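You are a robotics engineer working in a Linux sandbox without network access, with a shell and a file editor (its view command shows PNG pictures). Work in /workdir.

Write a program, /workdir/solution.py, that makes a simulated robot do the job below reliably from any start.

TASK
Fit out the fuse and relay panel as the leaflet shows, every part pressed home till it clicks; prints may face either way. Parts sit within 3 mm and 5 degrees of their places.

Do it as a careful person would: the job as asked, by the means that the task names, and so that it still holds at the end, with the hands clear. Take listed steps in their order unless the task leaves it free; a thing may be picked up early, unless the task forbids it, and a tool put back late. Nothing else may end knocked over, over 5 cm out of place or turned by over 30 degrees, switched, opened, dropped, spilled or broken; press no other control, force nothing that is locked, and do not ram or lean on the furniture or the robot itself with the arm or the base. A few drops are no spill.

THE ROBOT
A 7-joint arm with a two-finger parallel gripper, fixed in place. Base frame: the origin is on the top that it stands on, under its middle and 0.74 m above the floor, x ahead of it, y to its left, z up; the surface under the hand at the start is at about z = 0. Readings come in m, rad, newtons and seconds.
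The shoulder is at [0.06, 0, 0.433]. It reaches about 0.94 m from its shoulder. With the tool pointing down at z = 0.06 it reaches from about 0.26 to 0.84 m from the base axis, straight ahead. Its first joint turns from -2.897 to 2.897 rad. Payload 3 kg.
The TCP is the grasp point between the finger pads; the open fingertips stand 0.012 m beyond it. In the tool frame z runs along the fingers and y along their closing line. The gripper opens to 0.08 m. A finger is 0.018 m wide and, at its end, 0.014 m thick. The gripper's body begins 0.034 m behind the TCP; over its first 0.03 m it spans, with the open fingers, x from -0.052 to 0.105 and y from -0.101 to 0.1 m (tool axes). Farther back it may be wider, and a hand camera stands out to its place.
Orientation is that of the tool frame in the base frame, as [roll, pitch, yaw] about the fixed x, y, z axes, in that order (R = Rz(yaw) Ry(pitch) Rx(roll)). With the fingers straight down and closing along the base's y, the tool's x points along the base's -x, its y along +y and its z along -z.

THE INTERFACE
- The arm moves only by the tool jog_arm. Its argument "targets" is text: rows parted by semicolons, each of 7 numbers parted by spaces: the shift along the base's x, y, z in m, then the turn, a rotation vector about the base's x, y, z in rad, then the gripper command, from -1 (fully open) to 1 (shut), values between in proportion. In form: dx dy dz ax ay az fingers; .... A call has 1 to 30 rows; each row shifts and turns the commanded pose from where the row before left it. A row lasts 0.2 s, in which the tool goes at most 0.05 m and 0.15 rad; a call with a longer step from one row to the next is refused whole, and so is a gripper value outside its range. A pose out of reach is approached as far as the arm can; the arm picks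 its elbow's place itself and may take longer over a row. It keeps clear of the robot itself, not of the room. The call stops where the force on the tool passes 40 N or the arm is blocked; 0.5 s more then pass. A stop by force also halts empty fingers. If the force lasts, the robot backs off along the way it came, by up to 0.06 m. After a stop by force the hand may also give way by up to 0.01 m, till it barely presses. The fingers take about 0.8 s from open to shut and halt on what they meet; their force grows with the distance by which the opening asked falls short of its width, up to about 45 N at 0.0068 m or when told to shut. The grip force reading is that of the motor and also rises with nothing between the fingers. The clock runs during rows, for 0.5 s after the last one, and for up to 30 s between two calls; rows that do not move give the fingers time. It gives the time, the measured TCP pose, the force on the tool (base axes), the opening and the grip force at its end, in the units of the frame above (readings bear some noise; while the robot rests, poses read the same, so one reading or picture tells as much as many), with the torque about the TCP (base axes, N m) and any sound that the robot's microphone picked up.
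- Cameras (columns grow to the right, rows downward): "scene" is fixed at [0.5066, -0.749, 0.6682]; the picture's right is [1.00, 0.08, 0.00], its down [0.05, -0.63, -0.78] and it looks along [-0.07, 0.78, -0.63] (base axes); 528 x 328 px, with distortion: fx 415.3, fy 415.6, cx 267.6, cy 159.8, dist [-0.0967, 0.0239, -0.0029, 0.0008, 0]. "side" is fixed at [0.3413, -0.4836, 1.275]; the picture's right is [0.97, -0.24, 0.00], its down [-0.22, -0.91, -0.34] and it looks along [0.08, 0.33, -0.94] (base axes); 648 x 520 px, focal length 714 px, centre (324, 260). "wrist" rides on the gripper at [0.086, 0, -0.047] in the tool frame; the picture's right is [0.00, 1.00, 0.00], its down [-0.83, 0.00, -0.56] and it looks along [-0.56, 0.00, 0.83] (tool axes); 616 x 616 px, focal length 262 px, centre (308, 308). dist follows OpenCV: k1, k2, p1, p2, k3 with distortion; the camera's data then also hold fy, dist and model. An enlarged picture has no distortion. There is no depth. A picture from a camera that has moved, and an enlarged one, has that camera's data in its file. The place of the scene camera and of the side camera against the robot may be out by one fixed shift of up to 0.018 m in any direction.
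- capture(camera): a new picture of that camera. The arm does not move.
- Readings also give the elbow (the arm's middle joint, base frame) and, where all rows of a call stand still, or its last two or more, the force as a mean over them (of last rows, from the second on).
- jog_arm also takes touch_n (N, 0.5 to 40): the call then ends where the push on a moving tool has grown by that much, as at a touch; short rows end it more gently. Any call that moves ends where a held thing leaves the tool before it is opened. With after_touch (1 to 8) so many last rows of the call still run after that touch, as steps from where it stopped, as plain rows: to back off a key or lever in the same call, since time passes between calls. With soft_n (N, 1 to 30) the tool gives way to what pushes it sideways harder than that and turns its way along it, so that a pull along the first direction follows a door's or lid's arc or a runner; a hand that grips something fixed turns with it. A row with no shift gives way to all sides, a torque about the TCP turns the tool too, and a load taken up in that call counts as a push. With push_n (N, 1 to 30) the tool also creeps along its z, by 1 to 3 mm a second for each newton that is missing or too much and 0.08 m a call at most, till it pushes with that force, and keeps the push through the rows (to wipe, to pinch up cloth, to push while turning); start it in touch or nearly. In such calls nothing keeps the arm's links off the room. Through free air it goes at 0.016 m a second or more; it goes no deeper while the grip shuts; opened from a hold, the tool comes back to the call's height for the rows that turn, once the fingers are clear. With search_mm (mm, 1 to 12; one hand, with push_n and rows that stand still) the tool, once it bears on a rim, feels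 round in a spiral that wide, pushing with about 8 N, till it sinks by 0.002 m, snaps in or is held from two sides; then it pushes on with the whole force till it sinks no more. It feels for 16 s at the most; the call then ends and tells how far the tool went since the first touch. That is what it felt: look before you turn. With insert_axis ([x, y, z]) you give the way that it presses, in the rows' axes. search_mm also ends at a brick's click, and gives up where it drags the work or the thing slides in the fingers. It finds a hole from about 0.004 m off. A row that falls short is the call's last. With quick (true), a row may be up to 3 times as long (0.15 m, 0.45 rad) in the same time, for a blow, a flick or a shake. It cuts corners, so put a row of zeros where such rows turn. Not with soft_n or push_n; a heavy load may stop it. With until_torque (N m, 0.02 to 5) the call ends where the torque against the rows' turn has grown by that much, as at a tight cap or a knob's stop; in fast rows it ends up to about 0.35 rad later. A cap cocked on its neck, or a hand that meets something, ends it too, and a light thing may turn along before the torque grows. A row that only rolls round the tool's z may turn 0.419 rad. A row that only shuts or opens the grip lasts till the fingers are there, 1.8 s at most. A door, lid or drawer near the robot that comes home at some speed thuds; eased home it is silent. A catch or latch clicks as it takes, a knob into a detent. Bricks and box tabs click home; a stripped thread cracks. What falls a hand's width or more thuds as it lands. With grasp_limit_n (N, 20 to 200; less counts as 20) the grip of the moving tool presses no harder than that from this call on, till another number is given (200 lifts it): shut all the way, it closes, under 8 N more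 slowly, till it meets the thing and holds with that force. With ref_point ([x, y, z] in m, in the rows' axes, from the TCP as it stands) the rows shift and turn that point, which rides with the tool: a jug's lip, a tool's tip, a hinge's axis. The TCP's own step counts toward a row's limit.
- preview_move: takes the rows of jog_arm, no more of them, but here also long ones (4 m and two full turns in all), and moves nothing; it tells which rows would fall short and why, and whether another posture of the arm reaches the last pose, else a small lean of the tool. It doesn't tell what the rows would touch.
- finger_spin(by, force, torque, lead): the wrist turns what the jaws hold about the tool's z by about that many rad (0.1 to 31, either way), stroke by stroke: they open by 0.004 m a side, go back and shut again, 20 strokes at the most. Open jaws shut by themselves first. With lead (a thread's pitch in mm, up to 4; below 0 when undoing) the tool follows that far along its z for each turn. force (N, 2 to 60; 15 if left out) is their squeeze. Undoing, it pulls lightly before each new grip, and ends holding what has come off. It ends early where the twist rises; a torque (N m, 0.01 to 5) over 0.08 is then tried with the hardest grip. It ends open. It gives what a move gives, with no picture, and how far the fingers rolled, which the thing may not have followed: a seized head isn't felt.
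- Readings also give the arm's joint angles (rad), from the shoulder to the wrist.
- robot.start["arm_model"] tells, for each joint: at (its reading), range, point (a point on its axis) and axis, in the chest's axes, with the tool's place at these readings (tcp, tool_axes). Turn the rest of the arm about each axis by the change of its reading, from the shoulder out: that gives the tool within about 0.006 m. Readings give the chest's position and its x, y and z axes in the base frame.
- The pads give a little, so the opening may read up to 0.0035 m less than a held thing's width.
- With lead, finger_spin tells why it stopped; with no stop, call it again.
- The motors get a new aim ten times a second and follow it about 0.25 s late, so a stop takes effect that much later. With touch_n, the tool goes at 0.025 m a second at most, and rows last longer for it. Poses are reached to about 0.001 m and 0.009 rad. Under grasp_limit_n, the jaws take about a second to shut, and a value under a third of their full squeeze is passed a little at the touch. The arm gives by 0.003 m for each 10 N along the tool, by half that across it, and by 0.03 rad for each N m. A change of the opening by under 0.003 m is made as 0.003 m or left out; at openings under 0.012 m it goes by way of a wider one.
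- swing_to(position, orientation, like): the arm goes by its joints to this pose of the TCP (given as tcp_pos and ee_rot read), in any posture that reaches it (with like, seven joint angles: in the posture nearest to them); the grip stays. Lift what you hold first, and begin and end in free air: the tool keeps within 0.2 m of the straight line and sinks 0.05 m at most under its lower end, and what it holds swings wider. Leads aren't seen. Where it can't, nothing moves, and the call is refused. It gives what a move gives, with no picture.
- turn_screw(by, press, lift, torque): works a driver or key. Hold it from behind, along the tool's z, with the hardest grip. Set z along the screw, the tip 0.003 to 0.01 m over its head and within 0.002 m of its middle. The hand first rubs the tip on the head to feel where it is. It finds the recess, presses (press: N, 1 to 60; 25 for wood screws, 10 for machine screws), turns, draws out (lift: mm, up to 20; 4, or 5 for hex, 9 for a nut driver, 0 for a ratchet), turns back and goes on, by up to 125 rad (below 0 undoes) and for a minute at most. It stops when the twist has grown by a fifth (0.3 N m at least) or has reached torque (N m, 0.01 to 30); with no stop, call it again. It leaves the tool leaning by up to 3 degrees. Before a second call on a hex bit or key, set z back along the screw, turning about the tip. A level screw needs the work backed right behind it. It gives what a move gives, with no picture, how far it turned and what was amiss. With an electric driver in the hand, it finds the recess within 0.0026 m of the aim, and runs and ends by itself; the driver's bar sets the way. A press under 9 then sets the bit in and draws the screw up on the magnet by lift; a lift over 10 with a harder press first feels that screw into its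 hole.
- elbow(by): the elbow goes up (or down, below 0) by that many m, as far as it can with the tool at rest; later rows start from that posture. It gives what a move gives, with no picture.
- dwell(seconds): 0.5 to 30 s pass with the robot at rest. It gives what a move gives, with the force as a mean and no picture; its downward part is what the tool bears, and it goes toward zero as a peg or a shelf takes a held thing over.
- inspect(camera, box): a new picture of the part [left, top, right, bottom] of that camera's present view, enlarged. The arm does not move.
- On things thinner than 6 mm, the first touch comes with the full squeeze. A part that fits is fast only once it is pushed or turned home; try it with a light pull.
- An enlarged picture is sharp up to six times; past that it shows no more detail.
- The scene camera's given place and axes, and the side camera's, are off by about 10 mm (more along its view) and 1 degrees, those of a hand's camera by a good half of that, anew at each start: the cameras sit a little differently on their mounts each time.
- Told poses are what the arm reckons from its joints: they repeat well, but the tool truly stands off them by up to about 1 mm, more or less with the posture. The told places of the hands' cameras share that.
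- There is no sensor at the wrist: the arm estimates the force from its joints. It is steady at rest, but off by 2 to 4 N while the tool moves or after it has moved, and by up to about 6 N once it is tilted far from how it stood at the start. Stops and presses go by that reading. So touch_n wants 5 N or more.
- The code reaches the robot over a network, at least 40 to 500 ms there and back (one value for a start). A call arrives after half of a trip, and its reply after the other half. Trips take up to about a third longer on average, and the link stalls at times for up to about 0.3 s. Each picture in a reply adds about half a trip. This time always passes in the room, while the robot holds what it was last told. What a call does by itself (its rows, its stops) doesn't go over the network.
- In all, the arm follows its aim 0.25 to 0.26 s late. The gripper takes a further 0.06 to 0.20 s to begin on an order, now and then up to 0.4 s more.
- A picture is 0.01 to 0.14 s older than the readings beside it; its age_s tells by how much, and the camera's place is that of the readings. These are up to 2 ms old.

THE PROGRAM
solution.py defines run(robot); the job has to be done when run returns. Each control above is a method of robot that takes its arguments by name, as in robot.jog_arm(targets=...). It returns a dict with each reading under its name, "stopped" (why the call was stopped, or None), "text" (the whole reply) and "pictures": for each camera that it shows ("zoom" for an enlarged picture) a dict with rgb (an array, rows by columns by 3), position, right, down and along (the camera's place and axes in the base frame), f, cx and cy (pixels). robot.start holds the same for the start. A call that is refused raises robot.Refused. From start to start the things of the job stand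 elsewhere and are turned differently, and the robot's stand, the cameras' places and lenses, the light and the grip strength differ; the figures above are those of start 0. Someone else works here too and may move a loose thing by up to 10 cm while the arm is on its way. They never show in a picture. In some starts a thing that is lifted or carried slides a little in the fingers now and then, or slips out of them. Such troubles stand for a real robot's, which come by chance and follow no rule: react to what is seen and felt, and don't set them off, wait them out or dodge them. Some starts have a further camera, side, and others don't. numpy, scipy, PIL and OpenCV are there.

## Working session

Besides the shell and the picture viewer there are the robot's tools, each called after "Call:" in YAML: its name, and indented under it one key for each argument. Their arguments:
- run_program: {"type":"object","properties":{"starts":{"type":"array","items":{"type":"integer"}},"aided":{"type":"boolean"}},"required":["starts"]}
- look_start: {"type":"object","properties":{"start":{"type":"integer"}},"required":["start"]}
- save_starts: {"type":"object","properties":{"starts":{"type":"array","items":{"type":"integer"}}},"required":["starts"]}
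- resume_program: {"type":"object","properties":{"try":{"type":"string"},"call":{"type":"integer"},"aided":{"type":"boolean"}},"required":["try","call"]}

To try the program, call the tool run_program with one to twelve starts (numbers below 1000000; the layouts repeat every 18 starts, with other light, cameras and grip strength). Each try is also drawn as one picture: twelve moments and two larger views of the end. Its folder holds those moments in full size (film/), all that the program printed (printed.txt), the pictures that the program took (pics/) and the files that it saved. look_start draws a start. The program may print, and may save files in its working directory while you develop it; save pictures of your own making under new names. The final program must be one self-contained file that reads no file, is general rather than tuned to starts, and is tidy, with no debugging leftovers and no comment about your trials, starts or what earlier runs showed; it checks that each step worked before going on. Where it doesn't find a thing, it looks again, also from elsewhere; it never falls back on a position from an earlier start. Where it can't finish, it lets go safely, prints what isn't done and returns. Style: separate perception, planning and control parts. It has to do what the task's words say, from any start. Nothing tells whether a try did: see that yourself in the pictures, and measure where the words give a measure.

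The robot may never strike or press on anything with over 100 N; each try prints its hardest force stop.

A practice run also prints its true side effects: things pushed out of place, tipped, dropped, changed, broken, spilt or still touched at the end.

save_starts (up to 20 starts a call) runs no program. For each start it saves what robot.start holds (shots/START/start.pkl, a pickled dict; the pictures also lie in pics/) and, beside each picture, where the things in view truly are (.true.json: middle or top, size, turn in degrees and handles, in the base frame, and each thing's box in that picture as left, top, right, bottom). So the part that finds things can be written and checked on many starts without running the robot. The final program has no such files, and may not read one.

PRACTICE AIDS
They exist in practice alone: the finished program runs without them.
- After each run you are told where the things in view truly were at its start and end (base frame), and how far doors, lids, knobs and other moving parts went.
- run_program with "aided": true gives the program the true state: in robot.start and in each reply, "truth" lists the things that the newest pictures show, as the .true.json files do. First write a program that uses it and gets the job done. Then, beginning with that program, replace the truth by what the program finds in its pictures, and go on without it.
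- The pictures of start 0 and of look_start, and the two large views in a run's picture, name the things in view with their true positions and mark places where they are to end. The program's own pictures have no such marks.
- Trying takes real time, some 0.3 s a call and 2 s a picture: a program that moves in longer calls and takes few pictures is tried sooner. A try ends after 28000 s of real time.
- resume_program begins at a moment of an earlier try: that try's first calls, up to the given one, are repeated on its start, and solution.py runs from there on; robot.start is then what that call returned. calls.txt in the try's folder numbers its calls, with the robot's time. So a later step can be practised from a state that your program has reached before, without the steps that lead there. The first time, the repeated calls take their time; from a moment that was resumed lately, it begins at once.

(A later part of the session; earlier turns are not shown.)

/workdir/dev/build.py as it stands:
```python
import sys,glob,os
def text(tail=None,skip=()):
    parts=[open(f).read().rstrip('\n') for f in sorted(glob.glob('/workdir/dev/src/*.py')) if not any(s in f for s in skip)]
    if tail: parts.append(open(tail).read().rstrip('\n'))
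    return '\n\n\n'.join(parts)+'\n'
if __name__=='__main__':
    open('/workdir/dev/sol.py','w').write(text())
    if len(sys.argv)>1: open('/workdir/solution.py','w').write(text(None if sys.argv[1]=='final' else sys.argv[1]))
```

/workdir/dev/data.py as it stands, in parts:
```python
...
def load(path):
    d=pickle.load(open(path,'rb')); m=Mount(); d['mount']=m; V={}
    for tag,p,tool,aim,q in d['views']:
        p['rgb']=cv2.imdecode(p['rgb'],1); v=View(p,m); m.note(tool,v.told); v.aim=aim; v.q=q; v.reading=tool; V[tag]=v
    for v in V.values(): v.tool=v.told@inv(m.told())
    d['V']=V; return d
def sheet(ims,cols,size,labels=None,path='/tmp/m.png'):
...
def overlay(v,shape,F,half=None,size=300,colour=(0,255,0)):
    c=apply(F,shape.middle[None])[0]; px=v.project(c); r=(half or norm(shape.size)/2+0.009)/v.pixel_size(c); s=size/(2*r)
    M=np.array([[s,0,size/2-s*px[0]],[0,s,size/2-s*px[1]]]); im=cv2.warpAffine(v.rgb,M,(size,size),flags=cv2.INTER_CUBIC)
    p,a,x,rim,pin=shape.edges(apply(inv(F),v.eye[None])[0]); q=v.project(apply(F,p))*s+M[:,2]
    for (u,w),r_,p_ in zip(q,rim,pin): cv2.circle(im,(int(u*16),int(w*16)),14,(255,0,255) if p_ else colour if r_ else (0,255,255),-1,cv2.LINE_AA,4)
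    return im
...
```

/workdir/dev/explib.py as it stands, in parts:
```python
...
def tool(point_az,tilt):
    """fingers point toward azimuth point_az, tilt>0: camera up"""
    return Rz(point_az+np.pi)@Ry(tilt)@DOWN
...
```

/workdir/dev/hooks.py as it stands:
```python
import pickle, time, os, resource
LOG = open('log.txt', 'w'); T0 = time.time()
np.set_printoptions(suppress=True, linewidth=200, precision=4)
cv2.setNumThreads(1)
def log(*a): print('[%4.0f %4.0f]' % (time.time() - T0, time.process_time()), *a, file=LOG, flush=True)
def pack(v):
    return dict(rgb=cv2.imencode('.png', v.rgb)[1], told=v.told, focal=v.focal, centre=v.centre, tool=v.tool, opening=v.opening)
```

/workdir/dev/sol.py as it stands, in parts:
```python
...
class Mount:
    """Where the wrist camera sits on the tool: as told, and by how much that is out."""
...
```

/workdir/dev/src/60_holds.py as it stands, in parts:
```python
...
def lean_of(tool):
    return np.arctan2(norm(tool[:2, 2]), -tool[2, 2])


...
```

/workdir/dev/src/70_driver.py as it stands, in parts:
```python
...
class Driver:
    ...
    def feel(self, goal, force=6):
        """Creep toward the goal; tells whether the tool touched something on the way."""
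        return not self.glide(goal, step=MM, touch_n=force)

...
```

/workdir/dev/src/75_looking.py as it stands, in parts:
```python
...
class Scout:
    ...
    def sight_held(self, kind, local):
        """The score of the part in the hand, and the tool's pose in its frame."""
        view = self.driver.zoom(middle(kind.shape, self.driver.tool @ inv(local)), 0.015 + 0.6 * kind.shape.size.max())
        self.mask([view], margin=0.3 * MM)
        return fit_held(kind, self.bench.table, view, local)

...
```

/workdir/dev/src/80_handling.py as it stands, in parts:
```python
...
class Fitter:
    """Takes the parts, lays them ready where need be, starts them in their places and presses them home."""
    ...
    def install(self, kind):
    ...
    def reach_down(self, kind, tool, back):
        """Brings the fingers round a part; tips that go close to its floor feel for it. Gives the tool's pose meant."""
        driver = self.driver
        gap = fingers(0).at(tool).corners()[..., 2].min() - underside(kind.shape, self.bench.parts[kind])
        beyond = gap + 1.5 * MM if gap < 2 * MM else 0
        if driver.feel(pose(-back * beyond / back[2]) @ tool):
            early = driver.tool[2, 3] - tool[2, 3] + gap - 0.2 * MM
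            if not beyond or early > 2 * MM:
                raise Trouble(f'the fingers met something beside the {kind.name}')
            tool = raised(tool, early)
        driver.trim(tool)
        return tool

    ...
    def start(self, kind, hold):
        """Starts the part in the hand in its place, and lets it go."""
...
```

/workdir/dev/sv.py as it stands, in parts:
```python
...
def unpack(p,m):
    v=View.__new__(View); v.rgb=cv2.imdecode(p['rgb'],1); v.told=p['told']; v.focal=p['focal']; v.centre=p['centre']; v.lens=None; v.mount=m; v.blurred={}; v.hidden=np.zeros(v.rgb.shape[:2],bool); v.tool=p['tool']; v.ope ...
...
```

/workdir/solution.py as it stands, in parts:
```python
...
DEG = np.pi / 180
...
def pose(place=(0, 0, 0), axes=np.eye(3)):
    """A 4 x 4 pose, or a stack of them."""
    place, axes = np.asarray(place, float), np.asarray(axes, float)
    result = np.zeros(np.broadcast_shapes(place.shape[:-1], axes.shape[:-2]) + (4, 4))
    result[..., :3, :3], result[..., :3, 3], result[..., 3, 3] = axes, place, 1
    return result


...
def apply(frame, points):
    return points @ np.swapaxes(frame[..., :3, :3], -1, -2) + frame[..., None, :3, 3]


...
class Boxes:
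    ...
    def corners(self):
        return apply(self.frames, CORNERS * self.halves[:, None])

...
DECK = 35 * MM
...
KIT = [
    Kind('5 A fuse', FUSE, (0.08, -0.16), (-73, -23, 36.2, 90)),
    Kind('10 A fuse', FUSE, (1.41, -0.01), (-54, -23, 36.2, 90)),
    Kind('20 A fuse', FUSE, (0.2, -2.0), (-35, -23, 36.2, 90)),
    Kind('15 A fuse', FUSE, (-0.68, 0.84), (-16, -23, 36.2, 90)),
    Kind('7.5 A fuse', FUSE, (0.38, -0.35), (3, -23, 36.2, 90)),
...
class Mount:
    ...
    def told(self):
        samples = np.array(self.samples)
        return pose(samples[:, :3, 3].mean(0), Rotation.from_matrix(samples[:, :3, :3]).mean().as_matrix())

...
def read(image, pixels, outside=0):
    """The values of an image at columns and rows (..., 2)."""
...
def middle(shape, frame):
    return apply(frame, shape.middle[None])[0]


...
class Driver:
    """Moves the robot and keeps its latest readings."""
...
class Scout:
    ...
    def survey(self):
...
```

```bash
cd /workdir; python3 - <<'E'
p='dev/src/80_handling.py'; s=open(p).read()
s=s.replace("if driver.feel(pose(-back * beyond / back[2]) @ tool):","if driver.feel(pose(-back * (0.009 + beyond / back[2])) @ driver.aim):")
open(p,'w').write(s)
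E
cat > dev/src/90_job.py <<'E'
# ======================================================================================
# The job
# ======================================================================================

def run(robot):
    fitter = Fitter(robot)
    fitter.scout.survey()
    for kind in KIT:
        fitter.install(kind)
E
cat dev/hooks.py > dev/tail.py; cat >> dev/tail.py <<'E'
import traceback
NAMES = dict(zip([k.name for k in KIT], ['twenty amp fuse','ten amp fuse','five amp fuse','fifteen amp fuse','seven and a half amp fuse','thirty amp fuse','fuse cover','starter relay','lamp relay','flasher unit','ignition unit','diode block','test port bung']))
TRUTH = {}
CALLS = open('calls2.txt', 'w')
class Spy:
    def __init__(s, robot): s.robot = robot; s.n = 0; s.start = robot.start; s.Refused = robot.Refused
    def __getattr__(s, name):
        f = getattr(s.robot, name)
        def call(**k):
            s.n += 1
            try: r = f(**k)
            except s.Refused as e:
                log('#%d REFUSED' % s.n, name, e); raise
            for t in r.get('truth') or []: TRUTH[t['name']] = t
            if 'tcp_pos' in r:
                kk = {a: (b.split(';')[0] + ' x%d' % (b.count(';') + 1) if a == 'targets' else b) for a, b in k.items() if a not in ('like', 'position', 'orientation')}
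                extra = [l for l in r['text'].splitlines() if l.split(':')[0] not in ('t', 'tcp_pos', 'ee_rot', 'ft_force', 'ft_torque', 'grip_width', 'finger_force', 'joint angles', 'elbow', 'chest position', 'chest axes') and not l.startswith('joints allow')]
                print(s.n, r['t'], name, kk, r['tcp_pos'], r['ee_rot'], 'F', r['ft_force'], 'w', r['grip_width'], r['finger_force'], extra, file=CALLS, flush=True)
                odd = [l for l in extra if 'changed by as much as was asked' not in l and not l.startswith('heard: snap') and not l.startswith('mean')]
                if odd and name in ('jog_arm', 'swing_to'): log('#%d' % s.n, name, [l[:150] for l in odd])
            return r
        return call
def mm(v): return (np.asarray(v) * 1000).round(1)
def vec(F): return np.concatenate([mm(F[:3, 3]), np.degrees(Rotation.from_matrix(F[:3, :3]).as_rotvec()).round(1)])
def centre(shape, F): return apply(F, ((shape.corners.min(0) + shape.corners.max(0)) / 2)[None])[0]
def versus(kind, F):
    t = TRUTH.get(NAMES[kind.name])
    return '' if t is None else 'err %s tilt %.0f/%s' % (mm(centre(kind.shape, F) - t['centre']), np.degrees(np.arccos(np.clip(F[2, 2], -1, 1))), t.get('tilt'))
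SHOTS = []
def wrap(cls, name, after=None, before=None):
    f = getattr(cls, name)
    def g(s, *a, **k):
        if before: before(s, *a, **k)
        try: r = f(s, *a, **k)
        except Trouble as e:
            log('#%d  %s TROUBLE' % (SPY.n, name), e); raise
        if after: after(s, r, *a, **k)
        return r
    setattr(cls, name, g)
_zoom = Driver.zoom
def zoom(s, *a):
    s.last = _zoom(s, *a); return s.last
Driver.zoom = zoom
def keep(tag, s, kind, F):
    pickle.dump(dict(tag=tag, kind=kind and kind.name, F=F, view=pack(s.driver.last), error=s.driver.mount.error, table=s.bench.table, truth=kind and TRUTH.get(NAMES[kind.name])), open('shot_%03d_%s.pkl' % (SPY.n, tag), 'wb'))
wrap(Scout, 'travel')
wrap(Scout, 'take_stock', lambda s, r, *a: log('#%d stock' % SPY.n, len(s.bench.boards), 'missing', [k.name for k in KIT if k not in s.bench.parts]))
wrap(Scout, 'examine', lambda s, r, k: log('#%d examine' % SPY.n, k.name, r, '%.2f' % s.scores.get(k, 0), mm(middle(k.shape, inv(s.bench.panel) @ s.bench.parts[k])), s.bench.parts[k][2, :3].round(2), versus(k, s.bench.parts[k])))
wrap(Scout, 'sight', lambda s, r, k: (log('#%d  sight' % SPY.n, mm(middle(k.shape, r @ s.bench.parts[k]) - middle(k.shape, s.bench.parts[k])), vec(r)[5]), keep('sight', s, k, r @ s.bench.parts[k])))
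wrap(Scout, 'sight_panel', lambda s, r: (log('#%d  panel' % SPY.n, vec(inv(s.bench.panel @ pose(Z * DECK)) @ r @ s.bench.panel @ pose(Z * DECK))), keep('panel', s, None, s.bench.panel)))
wrap(Scout, 'sight_held', lambda s, r, k, l: (log('#%d  held %.2f' % (SPY.n, r[0]), vec(pose(-k.shape.middle) @ l @ inv(r[1]) @ pose(k.shape.middle)), versus(k, s.driver.last.tool @ inv(l))), keep('held', s, k, s.driver.last.tool @ inv(l))))
wrap(Fitter, 'reach_down', lambda s, r, k, tool, back: log('#%d  down' % SPY.n, mm(r[2, 3] - tool[2, 3]), vec(inv(r) @ s.driver.tool)))
wrap(Fitter, 'take', lambda s, r, k, h: (log('#%d  took %.1f of %.1f' % (SPY.n, h.held * 1000, h.width * 1000)), s.scout.sight_held(k, h.local)), lambda s, k, h: log('#%d take' % SPY.n, k.name, 'move' if h.rest is not None else 'FIT', 'cost %.1f lean %.0f->%.0f' % (h.cost, lean_of(h.tool) / DEG, lean_of(h.leave.tool) / DEG), 'closing', h.local[:3, 1].round(), mm(h.local[:3, 3])))
wrap(Fitter, 'start'); wrap(Fitter, 'set_down'); wrap(Fitter, 'make_ready')
def state(s):
    b = s.bench
    pickle.dump(dict(n=SPY.n, panel=b.panel, table=b.table, leaflet=b.leaflet, boards=b.boards, parts={k.name: f for k, f in b.parts.items()}, fitted=[k.name for k in b.fitted], error=s.driver.mount.error, told=s.driver.mount.told(), joints=s.driver.joints, start={k: v for k, v in SPY.start.items() if k != 'pictures'}), open('state_%03d.pkl' % SPY.n, 'wb'))
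wrap(Fitter, 'press', lambda s, r, k: log('#%d DONE' % SPY.n, k.name))
wrap(Fitter, 'planner', None, state)
def note(s, *w):
    if w[0] == 'insert': log('#%d  insert' % SPY.n, w[1], w[2], 'left %.1f' % (w[3] * 1000), w[4])
    elif w[0] == 'press': log('#%d  press' % SPY.n, w[1], 'left %.1f' % (w[2] * 1000), w[3], 'clicks', w[4])
Fitter.note = note
_run = run
def run(robot):
    global SPY
    SPY = Spy(robot)
    try: _run(SPY)
    except Exception: log(traceback.format_exc()[-900:])
    log('end', SPY.n, resource.getrusage(0).ru_maxrss)
E
python3 dev/build.py dev/tail.py; python3 -m pyflakes solution.py 2>/dev/null | head; python3 -c "
import os; os.chdir('/tmp'); import sys; sys.path.insert(0,'/workdir'); import solution"
```

```text
(no output)
```

Call:
run_program:
  starts: [0,12]
  aided: true

```text
start 0: the program ran to its end; ended at 502 s after 317 calls; force stops 0; side effects: none; picture: runs/018_start0/film.png
truly, at the start (base frame, m): five amp fuse middle [0.329, 0.08, 0.01], turned -148.0 degrees; ten amp fuse middle [0.342, -0.192, 0.002], turned -68.0 degrees; twenty amp fuse middle [0.421, -0.141, 0.002], turned -166.0 degrees; fifteen amp fuse middle [0.556, -0.157, 0.01], turned 66.0 degrees; seven and a half amp fuse middle [0.325, -0.041, 0.002], turned 162.0 degrees; thirty amp fuse middle [0.346, 0.025, 0.01], turned 56.0 degrees; starter relay middle [0.469, -0.155, 0.01], turned 57.0 degrees; lamp relay middle [0.694, -0.126, 0.01], turned -146.0 degrees; flasher unit middle [0.574, 0.013, 0.013], turned 63.0 degrees; ignition unit middle [0.719, -0.157, 0.015], turned 36.0 degrees; diode block middle [0.779, -0.089, 0.007], turned -49.0 degrees; test port bung middle [0.554, -0.268, 0.009], turned 1.0 degrees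; fuse cover middle [0.406, 0.129, 0.018], turned 121.0 degrees; leaflet middle [0.654, 0.191, 0.133], turned -52.0 degrees; fuse parts board middle [0.354, 0.116, 0.009], turned -56.0 degrees; freeze spray can middle [0.396, 0.537, 0.103], turned -37.0 degrees
truly, at the end (base frame, m): five amp fuse middle [0.329, 0.08, 0.01], turned -148.0 degrees; ten amp fuse middle [0.342, -0.192, 0.002], turned -68.0 degrees; twenty amp fuse middle [0.218, -0.316, 0.002], turned -167.0 degrees; fifteen amp fuse middle [0.556, -0.157, 0.01], turned 66.0 degrees; seven and a half amp fuse middle [0.325, -0.041, 0.002], turned 162.0 degrees; thirty amp fuse middle [0.346, 0.025, 0.01], turned 56.0 degrees; starter relay middle [0.469, -0.155, 0.01], turned 57.0 degrees; lamp relay middle [0.694, -0.126, 0.01], turned -146.0 degrees; flasher unit middle [0.574, 0.013, 0.013], turned 63.0 degrees; ignition unit middle [0.719, -0.157, 0.015], turned 36.0 degrees; diode block middle [0.779, -0.089, 0.007], turned -49.0 degrees; test port bung middle [0.554, -0.268, 0.009], turned 1.0 degrees; fuse cover middle [0.406, 0.129, 0.018], turned 121.0 degrees; relay parts board middle [0.671, -0.238, 0.01], turned -42.0 degrees; leaflet middle [0.654, 0.191, 0.133], turned -52.0 degrees; fuse parts board middle [0.354, 0.116, 0.009], turned -56.0 degrees

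start 12: the program ran to its end; ended at 643 s after 568 calls; force stops 0; side effects: none; picture: runs/018_start12/film.png
truly, at the start (base frame, m): five amp fuse middle [0.198, -0.29, 0.002], turned 30.0 degrees; ten amp fuse middle [0.47, -0.134, 0.002], turned 54.0 degrees; twenty amp fuse middle [0.416, -0.357, 0.002], turned 177.0 degrees; fifteen amp fuse middle [0.2, -0.202, 0.002], turned -78.0 degrees; seven and a half amp fuse middle [0.41, -0.097, 0.002], turned -78.0 degrees; thirty amp fuse middle [0.439, -0.268, 0.002], turned -117.0 degrees; starter relay middle [0.363, -0.685, 0.018], turned 81.0 degrees; lamp relay middle [0.27, -0.541, 0.01], turned 66.0 degrees; flasher unit middle [0.17, -0.386, 0.013], turned -59.0 degrees; ignition unit middle [0.225, -0.417, 0.011], turned 77.0 degrees; diode block middle [0.44, -0.654, 0.007], turned 27.0 degrees; test port bung middle [0.165, -0.706, 0.009], turned 41.0 degrees; fuse cover middle [0.31, -0.04, 0.015], turned -134.0 degrees; freeze spray can middle [0.66, 0.1, 0.103], turned -82.0 degrees; fuse parts board middle [0.3, -0.16, 0.009], turned -90.0 degrees; leaflet middle [0.601, -0.412, 0.133], turned -95.0 degrees
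truly, at the end (base frame, m): five amp fuse middle [0.198, -0.29, 0.002], turned 30.0 degrees; ten amp fuse middle [0.47, -0.134, 0.002], turned 54.0 degrees; twenty amp fuse middle [-0.006, -0.517, 0.01], turned 139.0 degrees; fifteen amp fuse middle [0.2, -0.202, 0.002], turned -78.0 degrees; seven and a half amp fuse middle [0.41, -0.097, 0.002], turned -78.0 degrees; thirty amp fuse middle [0.439, -0.268, 0.002], turned -117.0 degrees; starter relay middle [0.363, -0.685, 0.018], turned 81.0 degrees; lamp relay middle [0.27, -0.541, 0.01], turned 66.0 degrees; flasher unit middle [0.17, -0.386, 0.013], turned -59.0 degrees; ignition unit middle [0.225, -0.417, 0.011], turned 77.0 degrees; diode block middle [0.44, -0.654, 0.007], turned 27.0 degrees; test port bung middle [0.165, -0.706, 0.009], turned 41.0 degrees; fuse cover middle [0.31, -0.04, 0.015], turned -134.0 degrees; relay parts board middle [0.309, -0.657, 0.01], turned -105.0 degrees; leaflet middle [0.601, -0.412, 0.133], turned -95.0 degrees; fuse parts board middle [0.3, -0.16, 0.009], turned -90.0 degrees
```

```bash
cd /workdir; cut -c1-200 runs/018_start0/log.txt | head -60
```

```text
[ 135   30] #56 stock 2 missing []
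[ 168   31] #64 examine 20 A fuse True 0.82 [  -0.8 -129.7    2.3] [-0.    1.    0.04] err [-0.1  0.2  0. ] tilt 88/87
[ 169   31] #64 take 20 A fuse move cost 1.7 lean 0->0 closing [1. 0. 0.] [ 0.  10.4  6.9]
[ 180   31] #69  sight [0.5 0.  0. ] -0.0
[ 192   32] #76  down 0.0 [ 0.3  0.5 -1.   0.4 -0.  -0.2]
[ 200   32] #79  took 17.9 of 19.1
[ 202   32] #80  held 0.00 [ 0. -0. -0. -0. -0. -0.] err [ 1.3  0.  -0.3] tilt 88/87
[ 240   33] #94 examine 20 A fuse True 0.82 [ 100.  -280.     2.3] [-0.    1.    0.04] err [0.2 0.6 0. ] tilt 88/87
[ 241   33] #94 take 20 A fuse FIT cost 3.0 lean 50->38 closing [ 1.  0. -0.] [ 0.  12.8 13. ]
[ 251   33] #99  sight [ 0.4 -0.1  0. ] 0.1
[ 263   33] #106  down 0.0 [-0.4  0.3  0.3 -0.2  0.5  0.2]
[ 271   33] #109  took 17.9 of 19.1
[ 273   33] #110  held 0.00 [-0. -0.  0.  0.  0. -0.] err [0.4 0.2 0.1] tilt 87/86
[ 296   33] #116  panel [ 0.  -0.1  0.   0.  -0.  -0. ]
[ 303   33] #118  held 0.00 [-0. -0.  0. -0.  0.  0.] err [ 0.8 -0.3  1.2] tilt 0/1
[ 316   33] #122  insert 0 0 left 5.2 [ 1.2 -1.9  1.5]
[ 330   33] #127  insert 1 0 left 4.1 [-0.1 -3.2  2.6]
[ 343   33] #132  insert -1 0 left 2.4 [ 2.1 -2.3  7.7]
[ 354   33] #137  insert 0 1 left 2.4 [ 0.  -3.1  8.4]
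[ 365   33] #142  insert 0 -1 left 2.8 [-0.2 -2.3  4.7]
[ 378   33] #147  insert 2 0 left 2.8 [ 1.5 -2.9  5.1]
[ 392   33] #152  insert -2 0 left 3.9 [ 0.5 -2.3  0.1]
[ 400   33] #154  start TROUBLE the 20 A fuse would not go in
[ 427   34] #161 examine 20 A fuse False 0.82 [ 100.  -280.     2.3] [-0.    1.    0.04] err [ -65.8   -6.4 -130. ] tilt 88/56
[ 431   34] #162 jog_arm ['heard: thud']
[ 518   57] #200 stock 2 missing []
[ 546   58] #207 examine 20 A fuse True 0.22 [47.6 56.1 13.3] [ 0.07  0.26 -0.96] err [371.3 272.2  14.3] tilt 164/87
[ 550   62] #207  make_ready TROUBLE there is no room to take the 20 A fuse
[ 566   62] #213 examine 20 A fuse True 0.22 [55.7 49.1 14.4] [ 0.35 -0.21 -0.91] err [373.8 262.1  15.2] tilt 156/87
[ 570   67] #213  make_ready TROUBLE there is no room to take the 20 A fuse
[ 585   68] #219 examine 20 A fuse True 0.26 [45.2 50.  14.3] [ 0.44 -0.1  -0.89] err [367.  269.6  15.1] tilt 153/87
[ 589   71] #219  make_ready TROUBLE there is no room to take the 20 A fuse
[ 605   72] #225 examine 20 A fuse False 0.26 [45.2 50.  14.3] [ 0.44 -0.1  -0.89] err [367.  269.6  15.1] tilt 153/87
[ 694   92] #263 stock 2 missing []
[ 730   93] #271 examine 20 A fuse False 0.26 [102.2 -23.5  41.5] [-0.02 -0.06  1.  ] err [353.9 178.3  36.1] tilt 3/87
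[ 817  112] #309 stock 2 missing []
[ 853  113] #317 examine 20 A fuse True 0.27 [100.8 -47.1  -0.7] [ 0.04 -0.08 -1.  ] err [336.5 162.6   0.3] tilt 175/87
[ 856  116] #317  make_ready TROUBLE there is no room to take the 20 A fuse
[ 856  116] Traceback (most recent call last):
  File "solution.py", line 2031, in run
    try: _run(SPY)
         ~~~~^^^^^
  File "solution.py", line 1954, in run
    fitter.install(kind)
    ~~~~~~~~~~~~~~^^^^^^
  File "solution.py", line 1802, in install
    self.make_ready(kind)
    ~~~~~~~~~~~~~~~^^^^^^
  File "solution.py", line 1997, in g
    try: r = f(s, *a, **k)
             ~^^^^^^^^^^^^
  File "solution.py", line 1821, in make_ready
    raise Trouble(f'there is no room to take the {kind.name}')
<run_path>.Trouble: there is no room to take the 20 A fuse

[ 856  116] end 317 436560
```

```bash
cd /workdir; sed -n '100,135p' runs/018_start0/calls2.txt | sed 's/stopped in row \([0-9]*\): the force on the tool changed by as much as was asked; the commanded pose now lies on the row.s line, as far along as the tool got/STOP \1/; s/0\.000000/0/g' | cut -c1-260; ls runs/018_start0/pics | wc -l; ls runs/018_start0/pics | sed -n 100,112p;  cut -c1-200 runs/018_start12/log.txt | head -32
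```

```text
149 240.9 jog_arm {'targets': '-0.001028 0.001390 0.001744 0.003953 0.003366 0.000450 1.000000 x2', 'touch_n': 10} [0.4655, -0.0303, 0.0588] [-3.141, 0.642, 2.355] F [0.4, -3.2, 0.0] w 0.0179 45.0 []
150 242.0 jog_arm {'targets': '-0.000165 -0.000109 -0.000064 -0.002910 -0.003845 0.000359 1.000000 x1', 'touch_n': 10} [0.4655, -0.0305, 0.059] [3.142, 0.644, 2.354] F [0.3, -3.2, 0.0] w 0.0179 45.1 []
151 243.1 jog_arm {'targets': '-0.000165 0.000051 -0.000224 -0.001863 -0.002630 0.001071 1.000000 x1', 'touch_n': 10} [0.4655, -0.0305, 0.059] [3.142, 0.644, 2.354] F [0.3, -3.2, 0.0] w 0.0179 44.6 []
152 245.7 jog_arm {'targets': '0 0 -0.000933 0 0 0 1.000000 x6', 'touch_n': 10} [0.465, -0.0308, 0.057] [3.14, 0.653, 2.356] F [0.5, -2.3, 0.1] w 0.0179 45.3 ["STOP 6"]
153 246.9 jog_arm {'targets': '0 0 0.001000 0 0 0 1.000000 x2'} [0.465, -0.0306, 0.0589] [3.14, 0.653, 2.356] F [0.1, -1.8, 0.3] w 0.0179 44.9 []
154 250.0 jog_arm {'targets': '0.000126 -0.000055 0.009460 -0.000284 -0.000122 -0.000149 1.000000 x11'} [0.4659, -0.0323, 0.1632] [3.14, 0.653, 2.356] F [1.1, -2.9, -0.4] w 0.0179 44.9 []
155 253.2 swing_to {} [0.5224, -0.1322, 0.0932] [3.131, 0.066, -2.979] F [-0.2, -2.8, -0.3] w 0.0179 45.5 []
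156 255.8 swing_to {} [0.4339, -0.3464, 0.1539] [2.81, 0.1, -2.131] F [2.4, -1.9, -0.9] w 0.0179 44.7 []
158 258.9 swing_to {} [0.3595, -0.3418, 0.1573] [2.918, 0.169, 2.587] F [1.2, -3.0, 0.1] w 0.0179 44.8 []
160 262.0 swing_to {} [0.4551, -0.3135, 0.148] [-3.105, -0.335, 3.131] F [-1.4, -2.8, 0.2] w 0.0179 44.5 []
162 264.7 jog_arm {'targets': '0 0 0 0 0 0 -1.000000 x1', 'grasp_limit_n': 200} [0.455, -0.3135, 0.148] [-3.107, -0.335, 3.131] F [-1.3, -2.8, 0.2] w 0.08 0.0 ['mean force: [-1.27, -2.9, 0.24]', 'heard: thud']
163 266.7 swing_to {} [0.5629, -0.1762, 0.224] [3.121, -0.295, 2.864] F [0.8, -1.5, -1.2] w 0.08 0.0 []
164 268.7 swing_to {} [0.6108, -0.0382, 0.3485] [3.136, -0.3, 2.618] F [1.3, -2.7, -1.4] w 0.08 0.1 []
170 274.1 swing_to {} [0.4269, 0.1458, 0.3484] [3.136, -0.298, 2.618] F [2.3, -2.9, 0.2] w 0.08 0.1 []
176 279.0 swing_to {} [0.3309, 0.0707, 0.332] [-2.985, -0.438, 3.075] F [1.9, -0.4, -1.0] w 0.08 0.0 []
182 284.6 swing_to {} [0.455, -0.1931, 0.3479] [-3.142, -0.295, 2.62] F [1.0, -2.4, -0.8] w 0.08 0.1 []
188 290.3 swing_to {} [0.6407, -0.3167, 0.3477] [3.136, -0.3, -2.618] F [0.4, -1.3, 0.5] w 0.08 0.0 []
194 296.2 swing_to {} [0.6864, -0.2337, 0.3461] [3.138, -0.255, -1.836] F [0.0, -1.1, 0.9] w 0.08 0.2 []
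195 298.1 swing_to {} [0.7128, -0.1372, 0.3486] [3.138, -0.302, -1.044] F [0.3, -2.3, -0.1] w 0.08 0.1 []
201 324.8 swing_to {} [0.6192, -0.0135, 0.1599] [2.91, 0.035, -1.054] F [1.2, -1.4, -0.9] w 0.08 0.1 []
203 327.6 swing_to {} [0.6136, 0.0029, 0.1525] [2.978, -0.218, -1.565] F [0.3, -0.4, 0.7] w 0.08 0.1 []
204 329.7 swing_to {} [0.6108, 0.0226, 0.1508] [-3.035, -0.319, -2.126] F [1.3, -2.9, 0.7] w 0.08 0.0 []
206 331.9 swing_to {} [0.6275, 0.0174, 0.1502] [3.121, -0.349, -2.087] F [0.9, -2.6, -0.3] w 0.08 0.1 []
208 338.8 swing_to {} [0.6553, -0.0458, 0.1596] [2.768, -0.089, -2.056] F [-0.1, -0.4, -0.6] w 0.08 0.0 []
210 341.7 swing_to {} [0.6317, -0.0028, 0.1631] [-3.039, -0.264, -2.643] F [0.6, -2.4, -0.1] w 0.08 0.1 []
212 343.9 swing_to {} [0.6479, -0.0091, 0.1585] [-3.133, -0.344, -2.621] F [-1.0, -1.9, 0.6] w 0.08 0.0 []
214 350.9 swing_to {} [0.6527, -0.036, 0.1612] [3.04, -0.305, -2.583] F [-0.1, -0.2, 1.1] w 0.08 0.0 []
216 353.0 swing_to {} [0.6323, -0.0144, 0.1641] [-3.04, -0.265, -2.644] F [0.7, -0.7, -0.3] w 0.08 0.0 []
218 355.2 swing_to {} [0.6485, -0.0199, 0.1595] [-3.13, -0.344, -2.625] F [-1.1, -1.4, 0.7] w 0.08 0.1 []
220 361.3 swing_to {} [0.6455, -0.0281, 0.162] [3.042, -0.305, -2.587] F [0.7, -1.1, -0.9] w 0.08 0.0 []
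222 363.5 swing_to {} [0.6252, -0.0059, 0.1635] [-3.038, -0.264, -2.648] F [1.9, -1.4, 0.8] w 0.08 0.0 []
224 365.5 swing_to {} [0.6421, -0.0116, 0.1596] [-3.131, -0.344, -2.618] F [-1.4, -0.4, -0.6] w 0.08 0.0 []
226 367.9 jog_arm {'targets': '0 0 0 0 0 0 -1.000000 x1', 'grasp_limit_n': 200} [0.642, -0.0114, 0.1598] [-3.129, -0.344, -2.62] F [-1.3, -0.4, -0.6] w 0.08 0.1 ['mean force: [-1.4, -0.46, -0.59]']
227 370.1 swing_to {} [0.6109, -0.0386, 0.3483] [3.137, -0.298, 2.62] F [0.4, -1.2, -2.1] w 0.08 0.0 []
233 375.3 swing_to {} [0.427, 0.1456, 0.3484] [3.136, -0.298, 2.623] F [0.8, -1.4, 0.1] w 0.08 0.2 []
239 380.2 swing_to {} [0.3309, 0.0703, 0.3321] [-2.979, -0.44, 3.069] F [0.5, -2.5, -0.8] w 0.08 0.0 []
326
134_zoom.png
141_zoom.json
141_zoom.png
143_zoom.json
143_zoom.png
187_zoom.json
187_zoom.png
189_zoom.json
189_zoom.png
191_zoom.json
191_zoom.png
196_wrist.json
196_wrist.png
[ 125   29] #64 stock 2 missing []
[ 160   30] #72 examine 20 A fuse True 0.66 [-42.6  82.9   2.3] [0.   1.   0.04] err [ 0.6 -0.8 -0. ] tilt 88/87
[ 160   31] #72 take 20 A fuse move cost 1.7 lean 0->0 closing [-1. -0. -0.] [ 0.  10.5  5.4]
[ 170   31] #77  sight [0.2 0.4 0. ] 0.2
[ 182   31] #84  down 0.8 [-0.   0.3 -0.2 -0.2 -0.1  0.3]
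[ 189   31] #87  took 18.2 of 19.1
[ 190   31] #88  held 0.00 [-0. -0. -0. -0. -0. -0.] err [ 0.8 -0.8  0.9] tilt 88/86
[ 219   32] #101 examine 20 A fuse True 0.85 [ 150.  -199.9    2.3] [0.   1.   0.04] err [ 0.2 -0.1 -0. ] tilt 88/87
[ 219   32] #101 take 20 A fuse FIT cost 3.0 lean 50->38 closing [1. 0. 0.] [ 0.  12.8 13. ]
[ 230   32] #107  sight [-0.2  0.1  0. ] 0.1
[ 241   32] #114  down 0.0 [ 0.2  0.1 -0.1 -0.3  0.1  0.2]
[ 249   32] #117  took 18.2 of 19.1
[ 251   32] #118  held 0.00 [ 0. -0. -0.  0. -0.  0.] err [ 0.4 -1.1 -0.5] tilt 88/87
[ 267   33] #122  panel [ 0.1 -0.5 -0.1 -0.   0.  -0.1]
[ 272   33] #124  held 0.00 [ 0. -0.  0.  0. -0.  0.] err [-0.1 -1.1  0.1] tilt 0/1
[ 282   33] #128  insert 0 0 left 2.2 [-2.8 -0.9  6.5]
[ 290   33] #133  insert 1 0 left 4.4 [-2.3 -0.9  0.1]
[ 299   33] #138  insert -1 0 left 2.2 [-1.6 -3.2  4.8]
[ 309   33] #143  insert 0 1 left 1.8 [-1.2 -0.9  6.2]
[ 319   33] #148  insert 0 -1 left 1.9 [-1.9 -0.3  6.1]
[ 330   33] #153  insert 2 0 left 3.2 [-1.5  0.2  8.7]
[ 340   33] #158  insert -2 0 left 3.0 [-2.2  0.2  8.9]
[ 348   33] #160  start TROUBLE the 20 A fuse would not go in
[ 374   34] #169 examine 20 A fuse False 0.85 [ 150.  -199.9    2.3] [0.   1.   0.04] err [ -69.8   -3.1 -128. ] tilt 88/61
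[ 376   34] #170 jog_arm ['heard: thud']
[ 440   55] #207 stock 2 missing []
[ 467   56] #214 examine 20 A fuse True 0.75 [ 149.9 -195.     2.3] [-0.   -1.    0.04] err [ 0.7 -0.5 -0. ] tilt 88/87
[ 467   56] #214 take 20 A fuse FIT cost 3.0 lean 50->38 closing [-1.  0.  0.] [  0.  -12.8  13. ]
[ 473   56] #218  sight [0.  0.2 0. ] 0.1
[ 484   56] #225  down 0.3 [-0.5  0.7  0.3 -0.2  0.2  0. ]
[ 490   56] #228  took 18.2 of 19.1
[ 491   56] #229  held 0.00 [ 0.  0. -0.  0. -0.  0.] err [0.6 0.2 0.5] tilt 88/87
```

```bash
cd /workdir; cat > dev/calls.sh <<'E'
#!/bin/bash
awk -v a=$2 -v b=$3 '$1>=a && $1<=b' /workdir/runs/$1/calls2.txt | sed "s/stopped in row \([0-9]*\): the force on the tool changed by as much as was asked; the commanded pose now lies on the row.s line, as far along as the tool got/STOP \1/; s/-\?0\.000000/0/g; s/'targets': //; s/jog_arm //; s/'mean force: [^']*'//" | cut -c1-${4:-230}
E
chmod +x dev/calls.sh; dev/calls.sh 018_start0 70 78; dev/calls.sh 018_start0 117 133; grep -n "^ins\|^press\|^rel\|^in " runs/011_start0/log.txt | cut -c1-200 | head -20; python3 - <<'E'
import sys; sys.path.insert(0,'/workdir/dev')
from sv import *
def shot(p):
    d=pickle.load(open(p,'rb')); m=Mount(); m.error=d['error']; d['v']=unpack(d['view'],m); d['k']=d['kind'] and [k for k in KIT if k.name==d['kind']][0]; return d
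ims=[]
for p in sorted(glob.glob('/workdir/runs/018_start0/shot_*'))+sorted(glob.glob('/workdir/runs/018_start12/shot_*'))[3:6]:
    d=shot(p); ims.append(overlay(d['v'],d['k'].shape,d['F'],half=0.025) if d['k'] else d['v'].rgb)
sheet(ims,5,300)
E
```

```text
70 117.7 {'0.000052 0.000002 -0.003600 0 0 -0.000087 0.347500 x10', 'touch_n': 10} [0.4254, -0.1399, 0.0216] [-3.138, 0.001, -2.904] F [0.0, -2.8, 1.4] w 0.0262 0.1 []
71 118.8 {'-0.000449 -0.000044 0.000012 0.002604 0.001456 0.001266 0.347500 x1', 'touch_n': 10} [0.4253, -0.1394, 0.0215] [3.14, 0.002, -2.898] F [-1.0, -3.0, 0.5] w 0.0262 0.2 []
72 120.0 {'-0.000369 -0.000444 0.000092 -0.001620 0.001249 -0.003537 0.347500 x1', 'touch_n': 10} [0.425, -0.1406, 0.0216] [3.14, 0.002, -2.899] F [-0.4, -3.2, 0.5] w 0.0262 0.1 []
73 123.4 {'0 0 -0.000942 0 0 0 0.347500 x12', 'touch_n': 6} [0.4247, -0.1405, 0.0124] [-3.141, 0.002, -2.899] F [-0.5, -2.4, 4.1] w 0.0259 0.0 []
74 124.5 {'0.000818 0.000488 0.002196 -0.000988 -0.002702 0.002274 0.347500 x1', 'touch_n': 10} [0.4257, -0.1395, 0.0132] [3.14, 0.002, -2.899] F [-0.5, -4.3, 0.8] w 0.0262 0.0 []
75 125.6 {'-0.000689 -0.000364 -0.000468 -0.001619 0.001250 -0.002737 0.347500 x1', 'touch_n': 10} [0.4245, -0.1408, 0.0124] [3.14, 0.002, -2.908] F [-0.7, -3.3, 0.1] w 0.0262 0.1 []
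76 126.8 {'0.000271 0.000676 0.000172 -0.001613 0.001257 0.004463 0.347500 x1', 'touch_n': 10} [0.4244, -0.1395, 0.0136] [-3.135, 0.0, -2.899] F [0.7, -2.1, -1.7] w 0.0262 0.0 []
77 128.1 {'0 0 0 0 0 0 1.000000 x1', 'grasp_limit_n': 200} [0.4244, -0.1394, 0.0135] [-3.135, 0.0, -2.899] F [0.6, -2.1, -1.6] w 0.0179 44.5 []
78 129.7 {'0 0 0.005000 0 0 0 1.000000 x3'} [0.4245, -0.1393, 0.0276] [-3.135, 0.0, -2.899] F [0.6, -3.7, -1.0] w 0.0179 45.1 []
117 196.4 {'0.000064 -0.000090 -0.013988 0.001210 0.001106 -0.000047 1.000000 x5'} [0.4671, -0.0323, 0.0933] [-3.14, 0.651, 2.356] F [1.3, -3.4, 1.5] w 0.0179 45.3 []
119 199.7 {'0 0 -0.003822 0 0 0 1.000000 x9', 'touch_n': 10} [0.4671, -0.0322, 0.0589] [-3.138, 0.651, 2.356] F [0.1, -3.5, 1.6] w 0.0179 44.8 []
120 200.9 {'-0.000315 0.000278 -0.000144 0.003536 -0.000110 0.001014 1.000000 x1', 'touch_n': 10} [0.4672, -0.0321, 0.059] [3.136, 0.644, 2.351] F [0.4, -2.8, 2.0] w 0.0179 45.1 []
121 202.0 {'-0.000395 0.000198 -0.000224 -0.004568 0.000092 0.000581 1.000000 x1', 'touch_n': 10} [0.466, -0.0307, 0.0584] [-3.138, 0.651, 2.356] F [2.5, -3.3, 1.6] w 0.0179 44.7 []
122 203.4 {'0 0 -0.000933 0 0 0 1.000000 x6', 'touch_n': 10} [0.466, -0.0311, 0.0583] [-3.14, 0.649, 2.356] F [1.2, -1.9, 1.5] w 0.0179 45.3 ["STOP 3"]
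123 204.7 {'0 0 0.001000 0 0 0 1.000000 x2'} [0.4658, -0.0313, 0.06] [-3.14, 0.649, 2.356] F [1.2, -2.0, 0.4] w 0.0179 45.1 []
124 205.9 {'0.001413 -0.001460 -0.001580 0.001880 -0.000425 0.000056 1.000000 x1', 'touch_n': 10} [0.4676, -0.0333, 0.0588] [-3.14, 0.649, 2.356] F [0.4, -2.4, 2.0] w 0.0179 44.6 []
125 207.2 {'-0.000150 0.000592 -0.000064 0.001504 -0.000340 0.000045 1.000000 x1', 'touch_n': 10} [0.4676, -0.0319, 0.0583] [3.14, 0.646, 2.355] F [0.1, -2.2, 0.9] w 0.0179 45.0 []
126 208.3 {'-0.000150 -0.000528 0.000336 -0.001631 -0.000597 -0.000693 1.000000 x1', 'touch_n': 10} [0.4674, -0.0333, 0.0585] [3.136, 0.644, 2.351] F [-0.4, -2.0, 1.7] w 0.0179 44.7 []
127 210.8 {'0 0 -0.000933 0 0 0 1.000000 x6', 'touch_n': 10} [0.4673, -0.0329, 0.0572] [3.138, 0.655, 2.351] F [-0.1, -3.2, 2.6] w 0.0179 45.0 ["STOP 6"]
128 212.2 {'0 0 0.001000 0 0 0 1.000000 x2'} [0.4674, -0.0329, 0.0591] [3.138, 0.655, 2.351] F [-0.2, -2.1, 0.8] w 0.0179 44.8 []
129 213.5 {'-0.001300 0.001756 -0.000480 0.003226 0.006727 0.001917 1.000000 x1', 'touch_n': 10} [0.466, -0.0312, 0.058] [3.14, 0.643, 2.353] F [1.2, -2.6, 1.7] w 0.0179 44.9 []
130 214.6 {'0 0.000045 0.000576 -0.003333 -0.002288 0.000908 1.000000 x1', 'touch_n': 10} [0.4662, -0.0308, 0.059] [3.14, 0.643, 2.353] F [0.9, -3.0, 0.7] w 0.0179 45.0 []
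131 215.7 {'-0.000160 -0.000275 -0.000224 -0.003333 -0.002288 0.000908 1.000000 x1', 'touch_n': 10} [0.4661, -0.0309, 0.059] [-3.137, 0.649, 2.365] F [1.7, -3.4, 1.2] w 0.0179 44.9 []
132 217.9 {'0 0 -0.000933 0 0 0 1.000000 x6', 'touch_n': 10} [0.466, -0.0309, 0.0555] [-3.136, 0.653, 2.363] F [2.1, -2.3, 7.7] w 0.0179 44.9 []
133 219.2 {'0 0 0.001000 0 0 0 1.000000 x2'} [0.4658, -0.0312, 0.0562] [-3.137, 0.649, 2.365] F [2.1, -2.9, 2.7] w 0.0179 45.5 []
1:rel 87.2 [0.4514, -0.0171, 0.2088] [-3.141, 0.614, 2.355] F [0.8, -3.3, 1.0] T [0.26, 0.17, 0.02] w 0.0 33.9 []
4:rel 96.3 [0.4624, -0.0263, 0.0895] [3.138, 0.005, -0.785] F [1.4, -0.9, 0.0] T [0.21, 0.11, 0.01] w 0.0 34.0 []
5:rel 98.3 [0.4615, -0.0268, 0.0677] [3.14, 0.005, -0.787] F [0.7, -2.4, 1.7] T [0.32, 0.12, 0.14] w 0.0 34.3 []
6:press 5 99.5 [0.4615, -0.0265, 0.0666] [3.14, 0.005, -0.787] F [-0.3, -3.0, 1.0] T [0.37, 0.03, 0.07] w 0.0 34.4 []
7:press 4 100.7 [0.4615, -0.0268, 0.0658] [3.14, 0.005, -0.787] F [0.4, -2.6, 2.6] T [0.33, 0.07, 0.16] w 0.0 34.2 []
8:press 3 101.8 [0.4616, -0.0269, 0.0658] [3.14, 0.005, -0.787] F [0.1, -2.8, 5.3] T [0.32, 0.06, 0.17] w 0.0 34.4 []
9:press 2 102.9 [0.4617, -0.0269, 0.0657] [3.14, 0.005, -0.787] F [-0.6, -3.1, 8.2] T [0.33, 0.06, 0.18] w 0.0 34.0 []
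10:press 1 104.0 [0.4619, -0.0269, 0.0656] [3.14, 0.005, -0.787] F [-1.0, -3.3, 10.8] T [0.3, 0.07, 0.18] w 0.0 34.1 []
11:press 0 105.2 [0.462, -0.0268, 0.0651] [3.138, 0.005, -0.787] F [-1.3, -3.2, 12.6] T [0.23, 0.11, 0.14] w 0.0 34.3 []
12:press -1 106.4 [0.4621, -0.0268, 0.0649] [3.138, 0.005, -0.787] F [-1.8, -3.5, 13.8] T [0.25, 0.11, 0.13] w 0.0 34.2 []
13:press -2 107.5 [0.462, -0.0265, 0.0623] [-3.14, -0.002, -0.785] F [-3.3, -5.1, 7.5] T [0.45, -0.09, 0.16] w 0.0 34.0 ['heard: snap']
14:press -3 108.7 [0.4619, -0.0265, 0.0619] [-3.14, -0.002, -0.785] F [-3.7, -5.7, 9.1] T [0.45, -0.08, 0.19] w 0.0 34.4 []
15:press -4 109.8 [0.4619, -0.0267, 0.0612] [-3.14, -0.002, -0.785] F [-4.3, -6.2, 12.2] T [0.45, -0.09, 0.18] w 0.0 35.2 []
16:press -5 110.9 [0.4619, -0.0268, 0.061] [-3.138, -0.002, -0.785] F [-5.4, -6.7, 15.2] T [0.48, -0.09, 0.21] w 0.0 34.5 []
17:press -6 112.0 [0.4619, -0.0269, 0.0609] [-3.138, -0.002, -0.785] F [-5.3, -6.4, 15.6] T [0.46, -0.08, 0.16] w 0.0 34.4 []
18:press -7 113.1 [0.4619, -0.0269, 0.0608] [-3.138, -0.002, -0.785] F [-6.0, -7.0, 18.4] T [0.45, -0.08, 0.18] w 0.0 34.3 []
19:press -8 114.2 [0.4619, -0.0269, 0.0607] [-3.138, -0.002, -0.785] F [-6.7, -7.2, 21.5] T [0.47, -0.08, 0.18] w 0.0 33.9 []
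20:press -9 115.3 [0.4619, -0.027, 0.0607] [-3.138, -0.004, -0.785] F [-6.9, -6.7, 24.6] T [0.5, -0.07, 0.17] w 0.0 33.7 []
21:press -10 116.4 [0.4619, -0.0271, 0.0606] [-3.138, -0.002, -0.785] F [-7.6, -7.0, 27.5] T [0.49, -0.04, 0.18] w 0.0 33.9 []
22:press -11 117.5 [0.4619, -0.0272, 0.0605] [-3.136, -0.003, -0.785] F [-8.4, -7.5, 30.7] T [0.49, -0.05, 0.15] w 0.0 34.3 []
```

View /tmp/m.png

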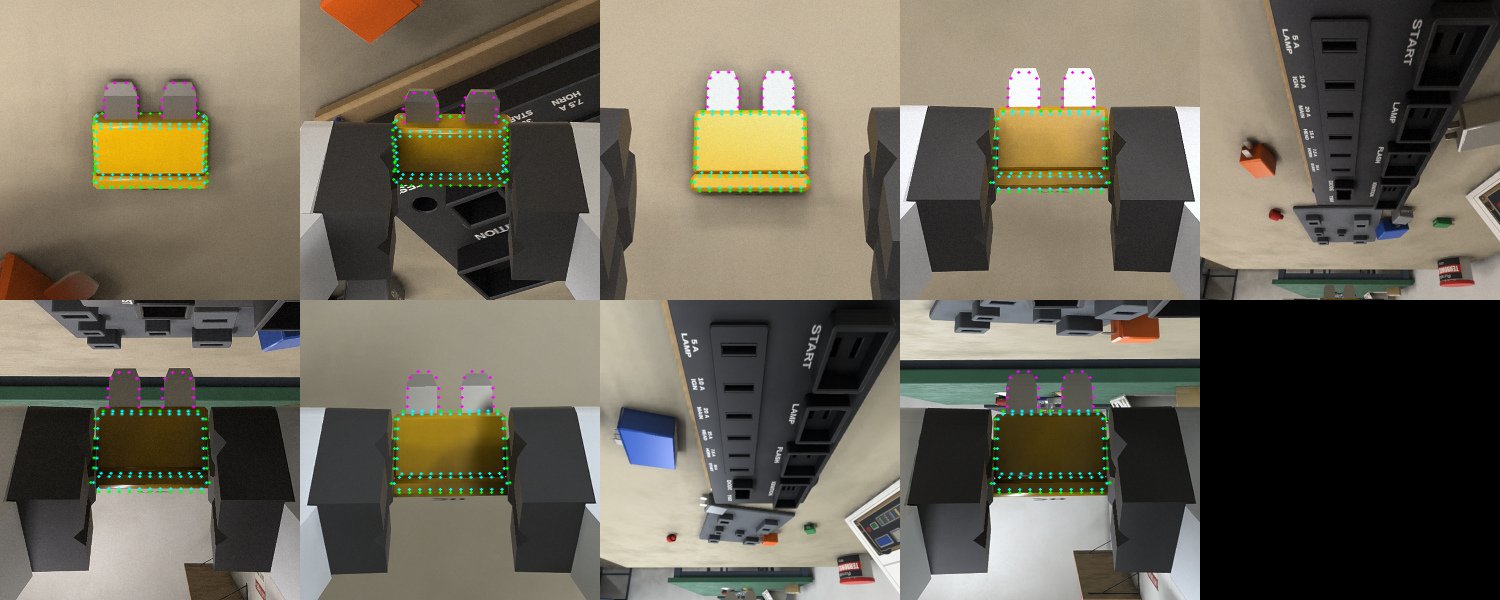

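```bash
cd /workdir; head -qn2 runs/015_start{0,1,2,3,10,11}/log.txt | cut -c1-100; hostname; free -m | head -2; tail -25 runs/010_start0/log.txt | cut -c1-150
```

```text
[   0    1] start 2 vm
[ 162   10] done 4.5779319027737e-05 6 6 249460
[   0    1] start 2 vm
[ 139   10] done 6.957250309479375e-05 6 6 251952
[   0    1] start 2 vm
[ 159   10] done 7.028437389508145e-05 6 6 250088
[   0    1] start 2 vm
[ 136    9] done 4.615328932478721e-05 6 6 249644
[   0    1] start 2 vm
[ 130   10] done 5.7037834255591546e-05 6 6 239876
[   0    1] start 2 vm
[ 146   10] done 4.384029113941672e-05 6 6 248496
               total        used        free      shared  buff/cache   available
Mem:            3984         328        3568          13         313        3656
in 5 77.3 [0.4522, -0.0176, 0.0542] [3.137, 0.621, 2.349] F [0.5, -4.3, 10.7] T [0.37, 0.05, 0.04] w 0.0182 44.7 []
in 6 78.5 [0.4523, -0.0175, 0.0529] [3.137, 0.621, 2.349] F [0.6, -4.7, 11.7] T [0.42, 0.08, 0.04] w 0.0182 44.4 []
in 7 79.8 [0.4523, -0.0174, 0.0524] [3.136, 0.625, 2.347] F [0.6, -6.6, 14.3] T [0.4, 0.07, 0.04] w 0.0182 44.7 []
grip 0.0260 83.0 [0.4522, -0.0175, 0.0527] [3.136, 0.625, 2.347] F [0.0, -4.0, 2.3] T [0.51, 0.19, 0.02] w 0.0262 0.1 []
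rel 85.2 [0.4519, -0.0167, 0.1092] [3.14, 0.616, 2.352] F [1.1, -3.1, 0.6] T [0.34, 0.12, -0.1] w 0.0262 0.1 []
to 89.8 [0.4587, -0.0239, 0.0971] [2.853, 0.173, 0.301] F [0.3, -3.1, 0.5] T [0.4, 0.01, -0.02] w 0.0 34.0 ['out of reach, approached as far as the ar
   err [-3.14  2.61  7.5 ] [-250.9  248.3 1100.7]
rel 91.6 [0.4588, -0.0246, 0.0791] [2.852, 0.175, 0.3] F [0.4, -2.8, 0.3] T [0.37, 0.06, -0.07] w 0.0 34.4 []
press 9 92.7 [0.4588, -0.0242, 0.0781] [2.852, 0.175, 0.3] F [1.2, -1.7, 0.5] T [0.31, 0.15, -0.04] w 0.0 34.6 []
press 8 93.9 [0.4587, -0.0244, 0.077] [2.852, 0.175, 0.3] F [0.4, -2.1, 0.5] T [0.26, 0.14, -0.05] w 0.0 34.1 []
press 7 95.1 [0.4586, -0.0242, 0.0759] [2.852, 0.175, 0.3] F [0.9, -2.0, 1.3] T [0.28, 0.12, -0.05] w 0.0 34.0 []
press 6 96.3 [0.4589, -0.0243, 0.0751] [2.852, 0.175, 0.3] F [0.7, -1.7, 0.9] T [0.25, 0.13, -0.02] w 0.0 33.7 []
press 5 97.5 [0.4585, -0.0243, 0.0739] [2.852, 0.175, 0.3] F [0.7, -1.3, 0.8] T [0.27, 0.18, 0.03] w 0.0 34.0 []
press 4 98.6 [0.4584, -0.0244, 0.073] [2.852, 0.175, 0.3] F [0.9, -1.5, 1.5] T [0.2, 0.17, 0.0] w 0.0 33.8 []
press 3 99.7 [0.4584, -0.0239, 0.072] [2.852, 0.175, 0.3] F [0.6, -2.0, 1.1] T [0.27, 0.16, 0.02] w 0.0 34.3 []
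press 2 100.9 [0.4586, -0.0241, 0.0711] [2.852, 0.175, 0.3] F [1.0, -1.0, 1.4] T [0.15, 0.18, 0.01] w 0.0 33.7 []
press 1 102.1 [0.4586, -0.024, 0.0699] [2.852, 0.175, 0.3] F [0.4, -1.4, 1.9] T [0.26, 0.03, 0.08] w 0.0 33.9 []
press 0 103.2 [0.4587, -0.0239, 0.0691] [2.852, 0.175, 0.3] F [0.2, -1.4, 1.8] T [0.23, -0.03, 0.08] w 0.0 34.1 []
press -1 104.3 [0.4586, -0.0244, 0.068] [2.852, 0.175, 0.3] F [0.8, -2.7, 0.3] T [0.32, 0.01, 0.14] w 0.0 34.0 []
press -2 105.4 [0.4587, -0.0243, 0.0675] [2.852, 0.175, 0.3] F [0.8, -2.9, 2.1] T [0.38, 0.07, 0.09] w 0.0 33.9 []
press -3 106.6 [0.4587, -0.0239, 0.0673] [2.852, 0.173, 0.3] F [0.8, -2.8, 3.1] T [0.38, 0.08, 0.09] w 0.0 33.8 []
press -4 107.7 [0.459, -0.0237, 0.067] [2.852, 0.173, 0.3] F [0.1, -2.8, 5.2] T [0.41, -0.01, 0.1] w 0.0 34.2 []
press -5 108.8 [0.4593, -0.0232, 0.0664] [2.852, 0.171, 0.3] F [-0.1, -1.4, 7.2] T [0.39, -0.12, 0.16] w 0.0 34.6 []
press -6 110.0 [0.4594, -0.0233, 0.0662] [2.852, 0.169, 0.302] F [1.0, -0.5, 7.6] T [0.38, -0.11, 0.11] w 0.0 34.1 []
rel 111.3 [0.4583, -0.0239, 0.0935] [2.854, 0.175, 0.302] F [0.8, -1.5, 0.3] T [0.07, -0.01, 0.01] w 0.0 34.2 []bash: hostname: command not found
```

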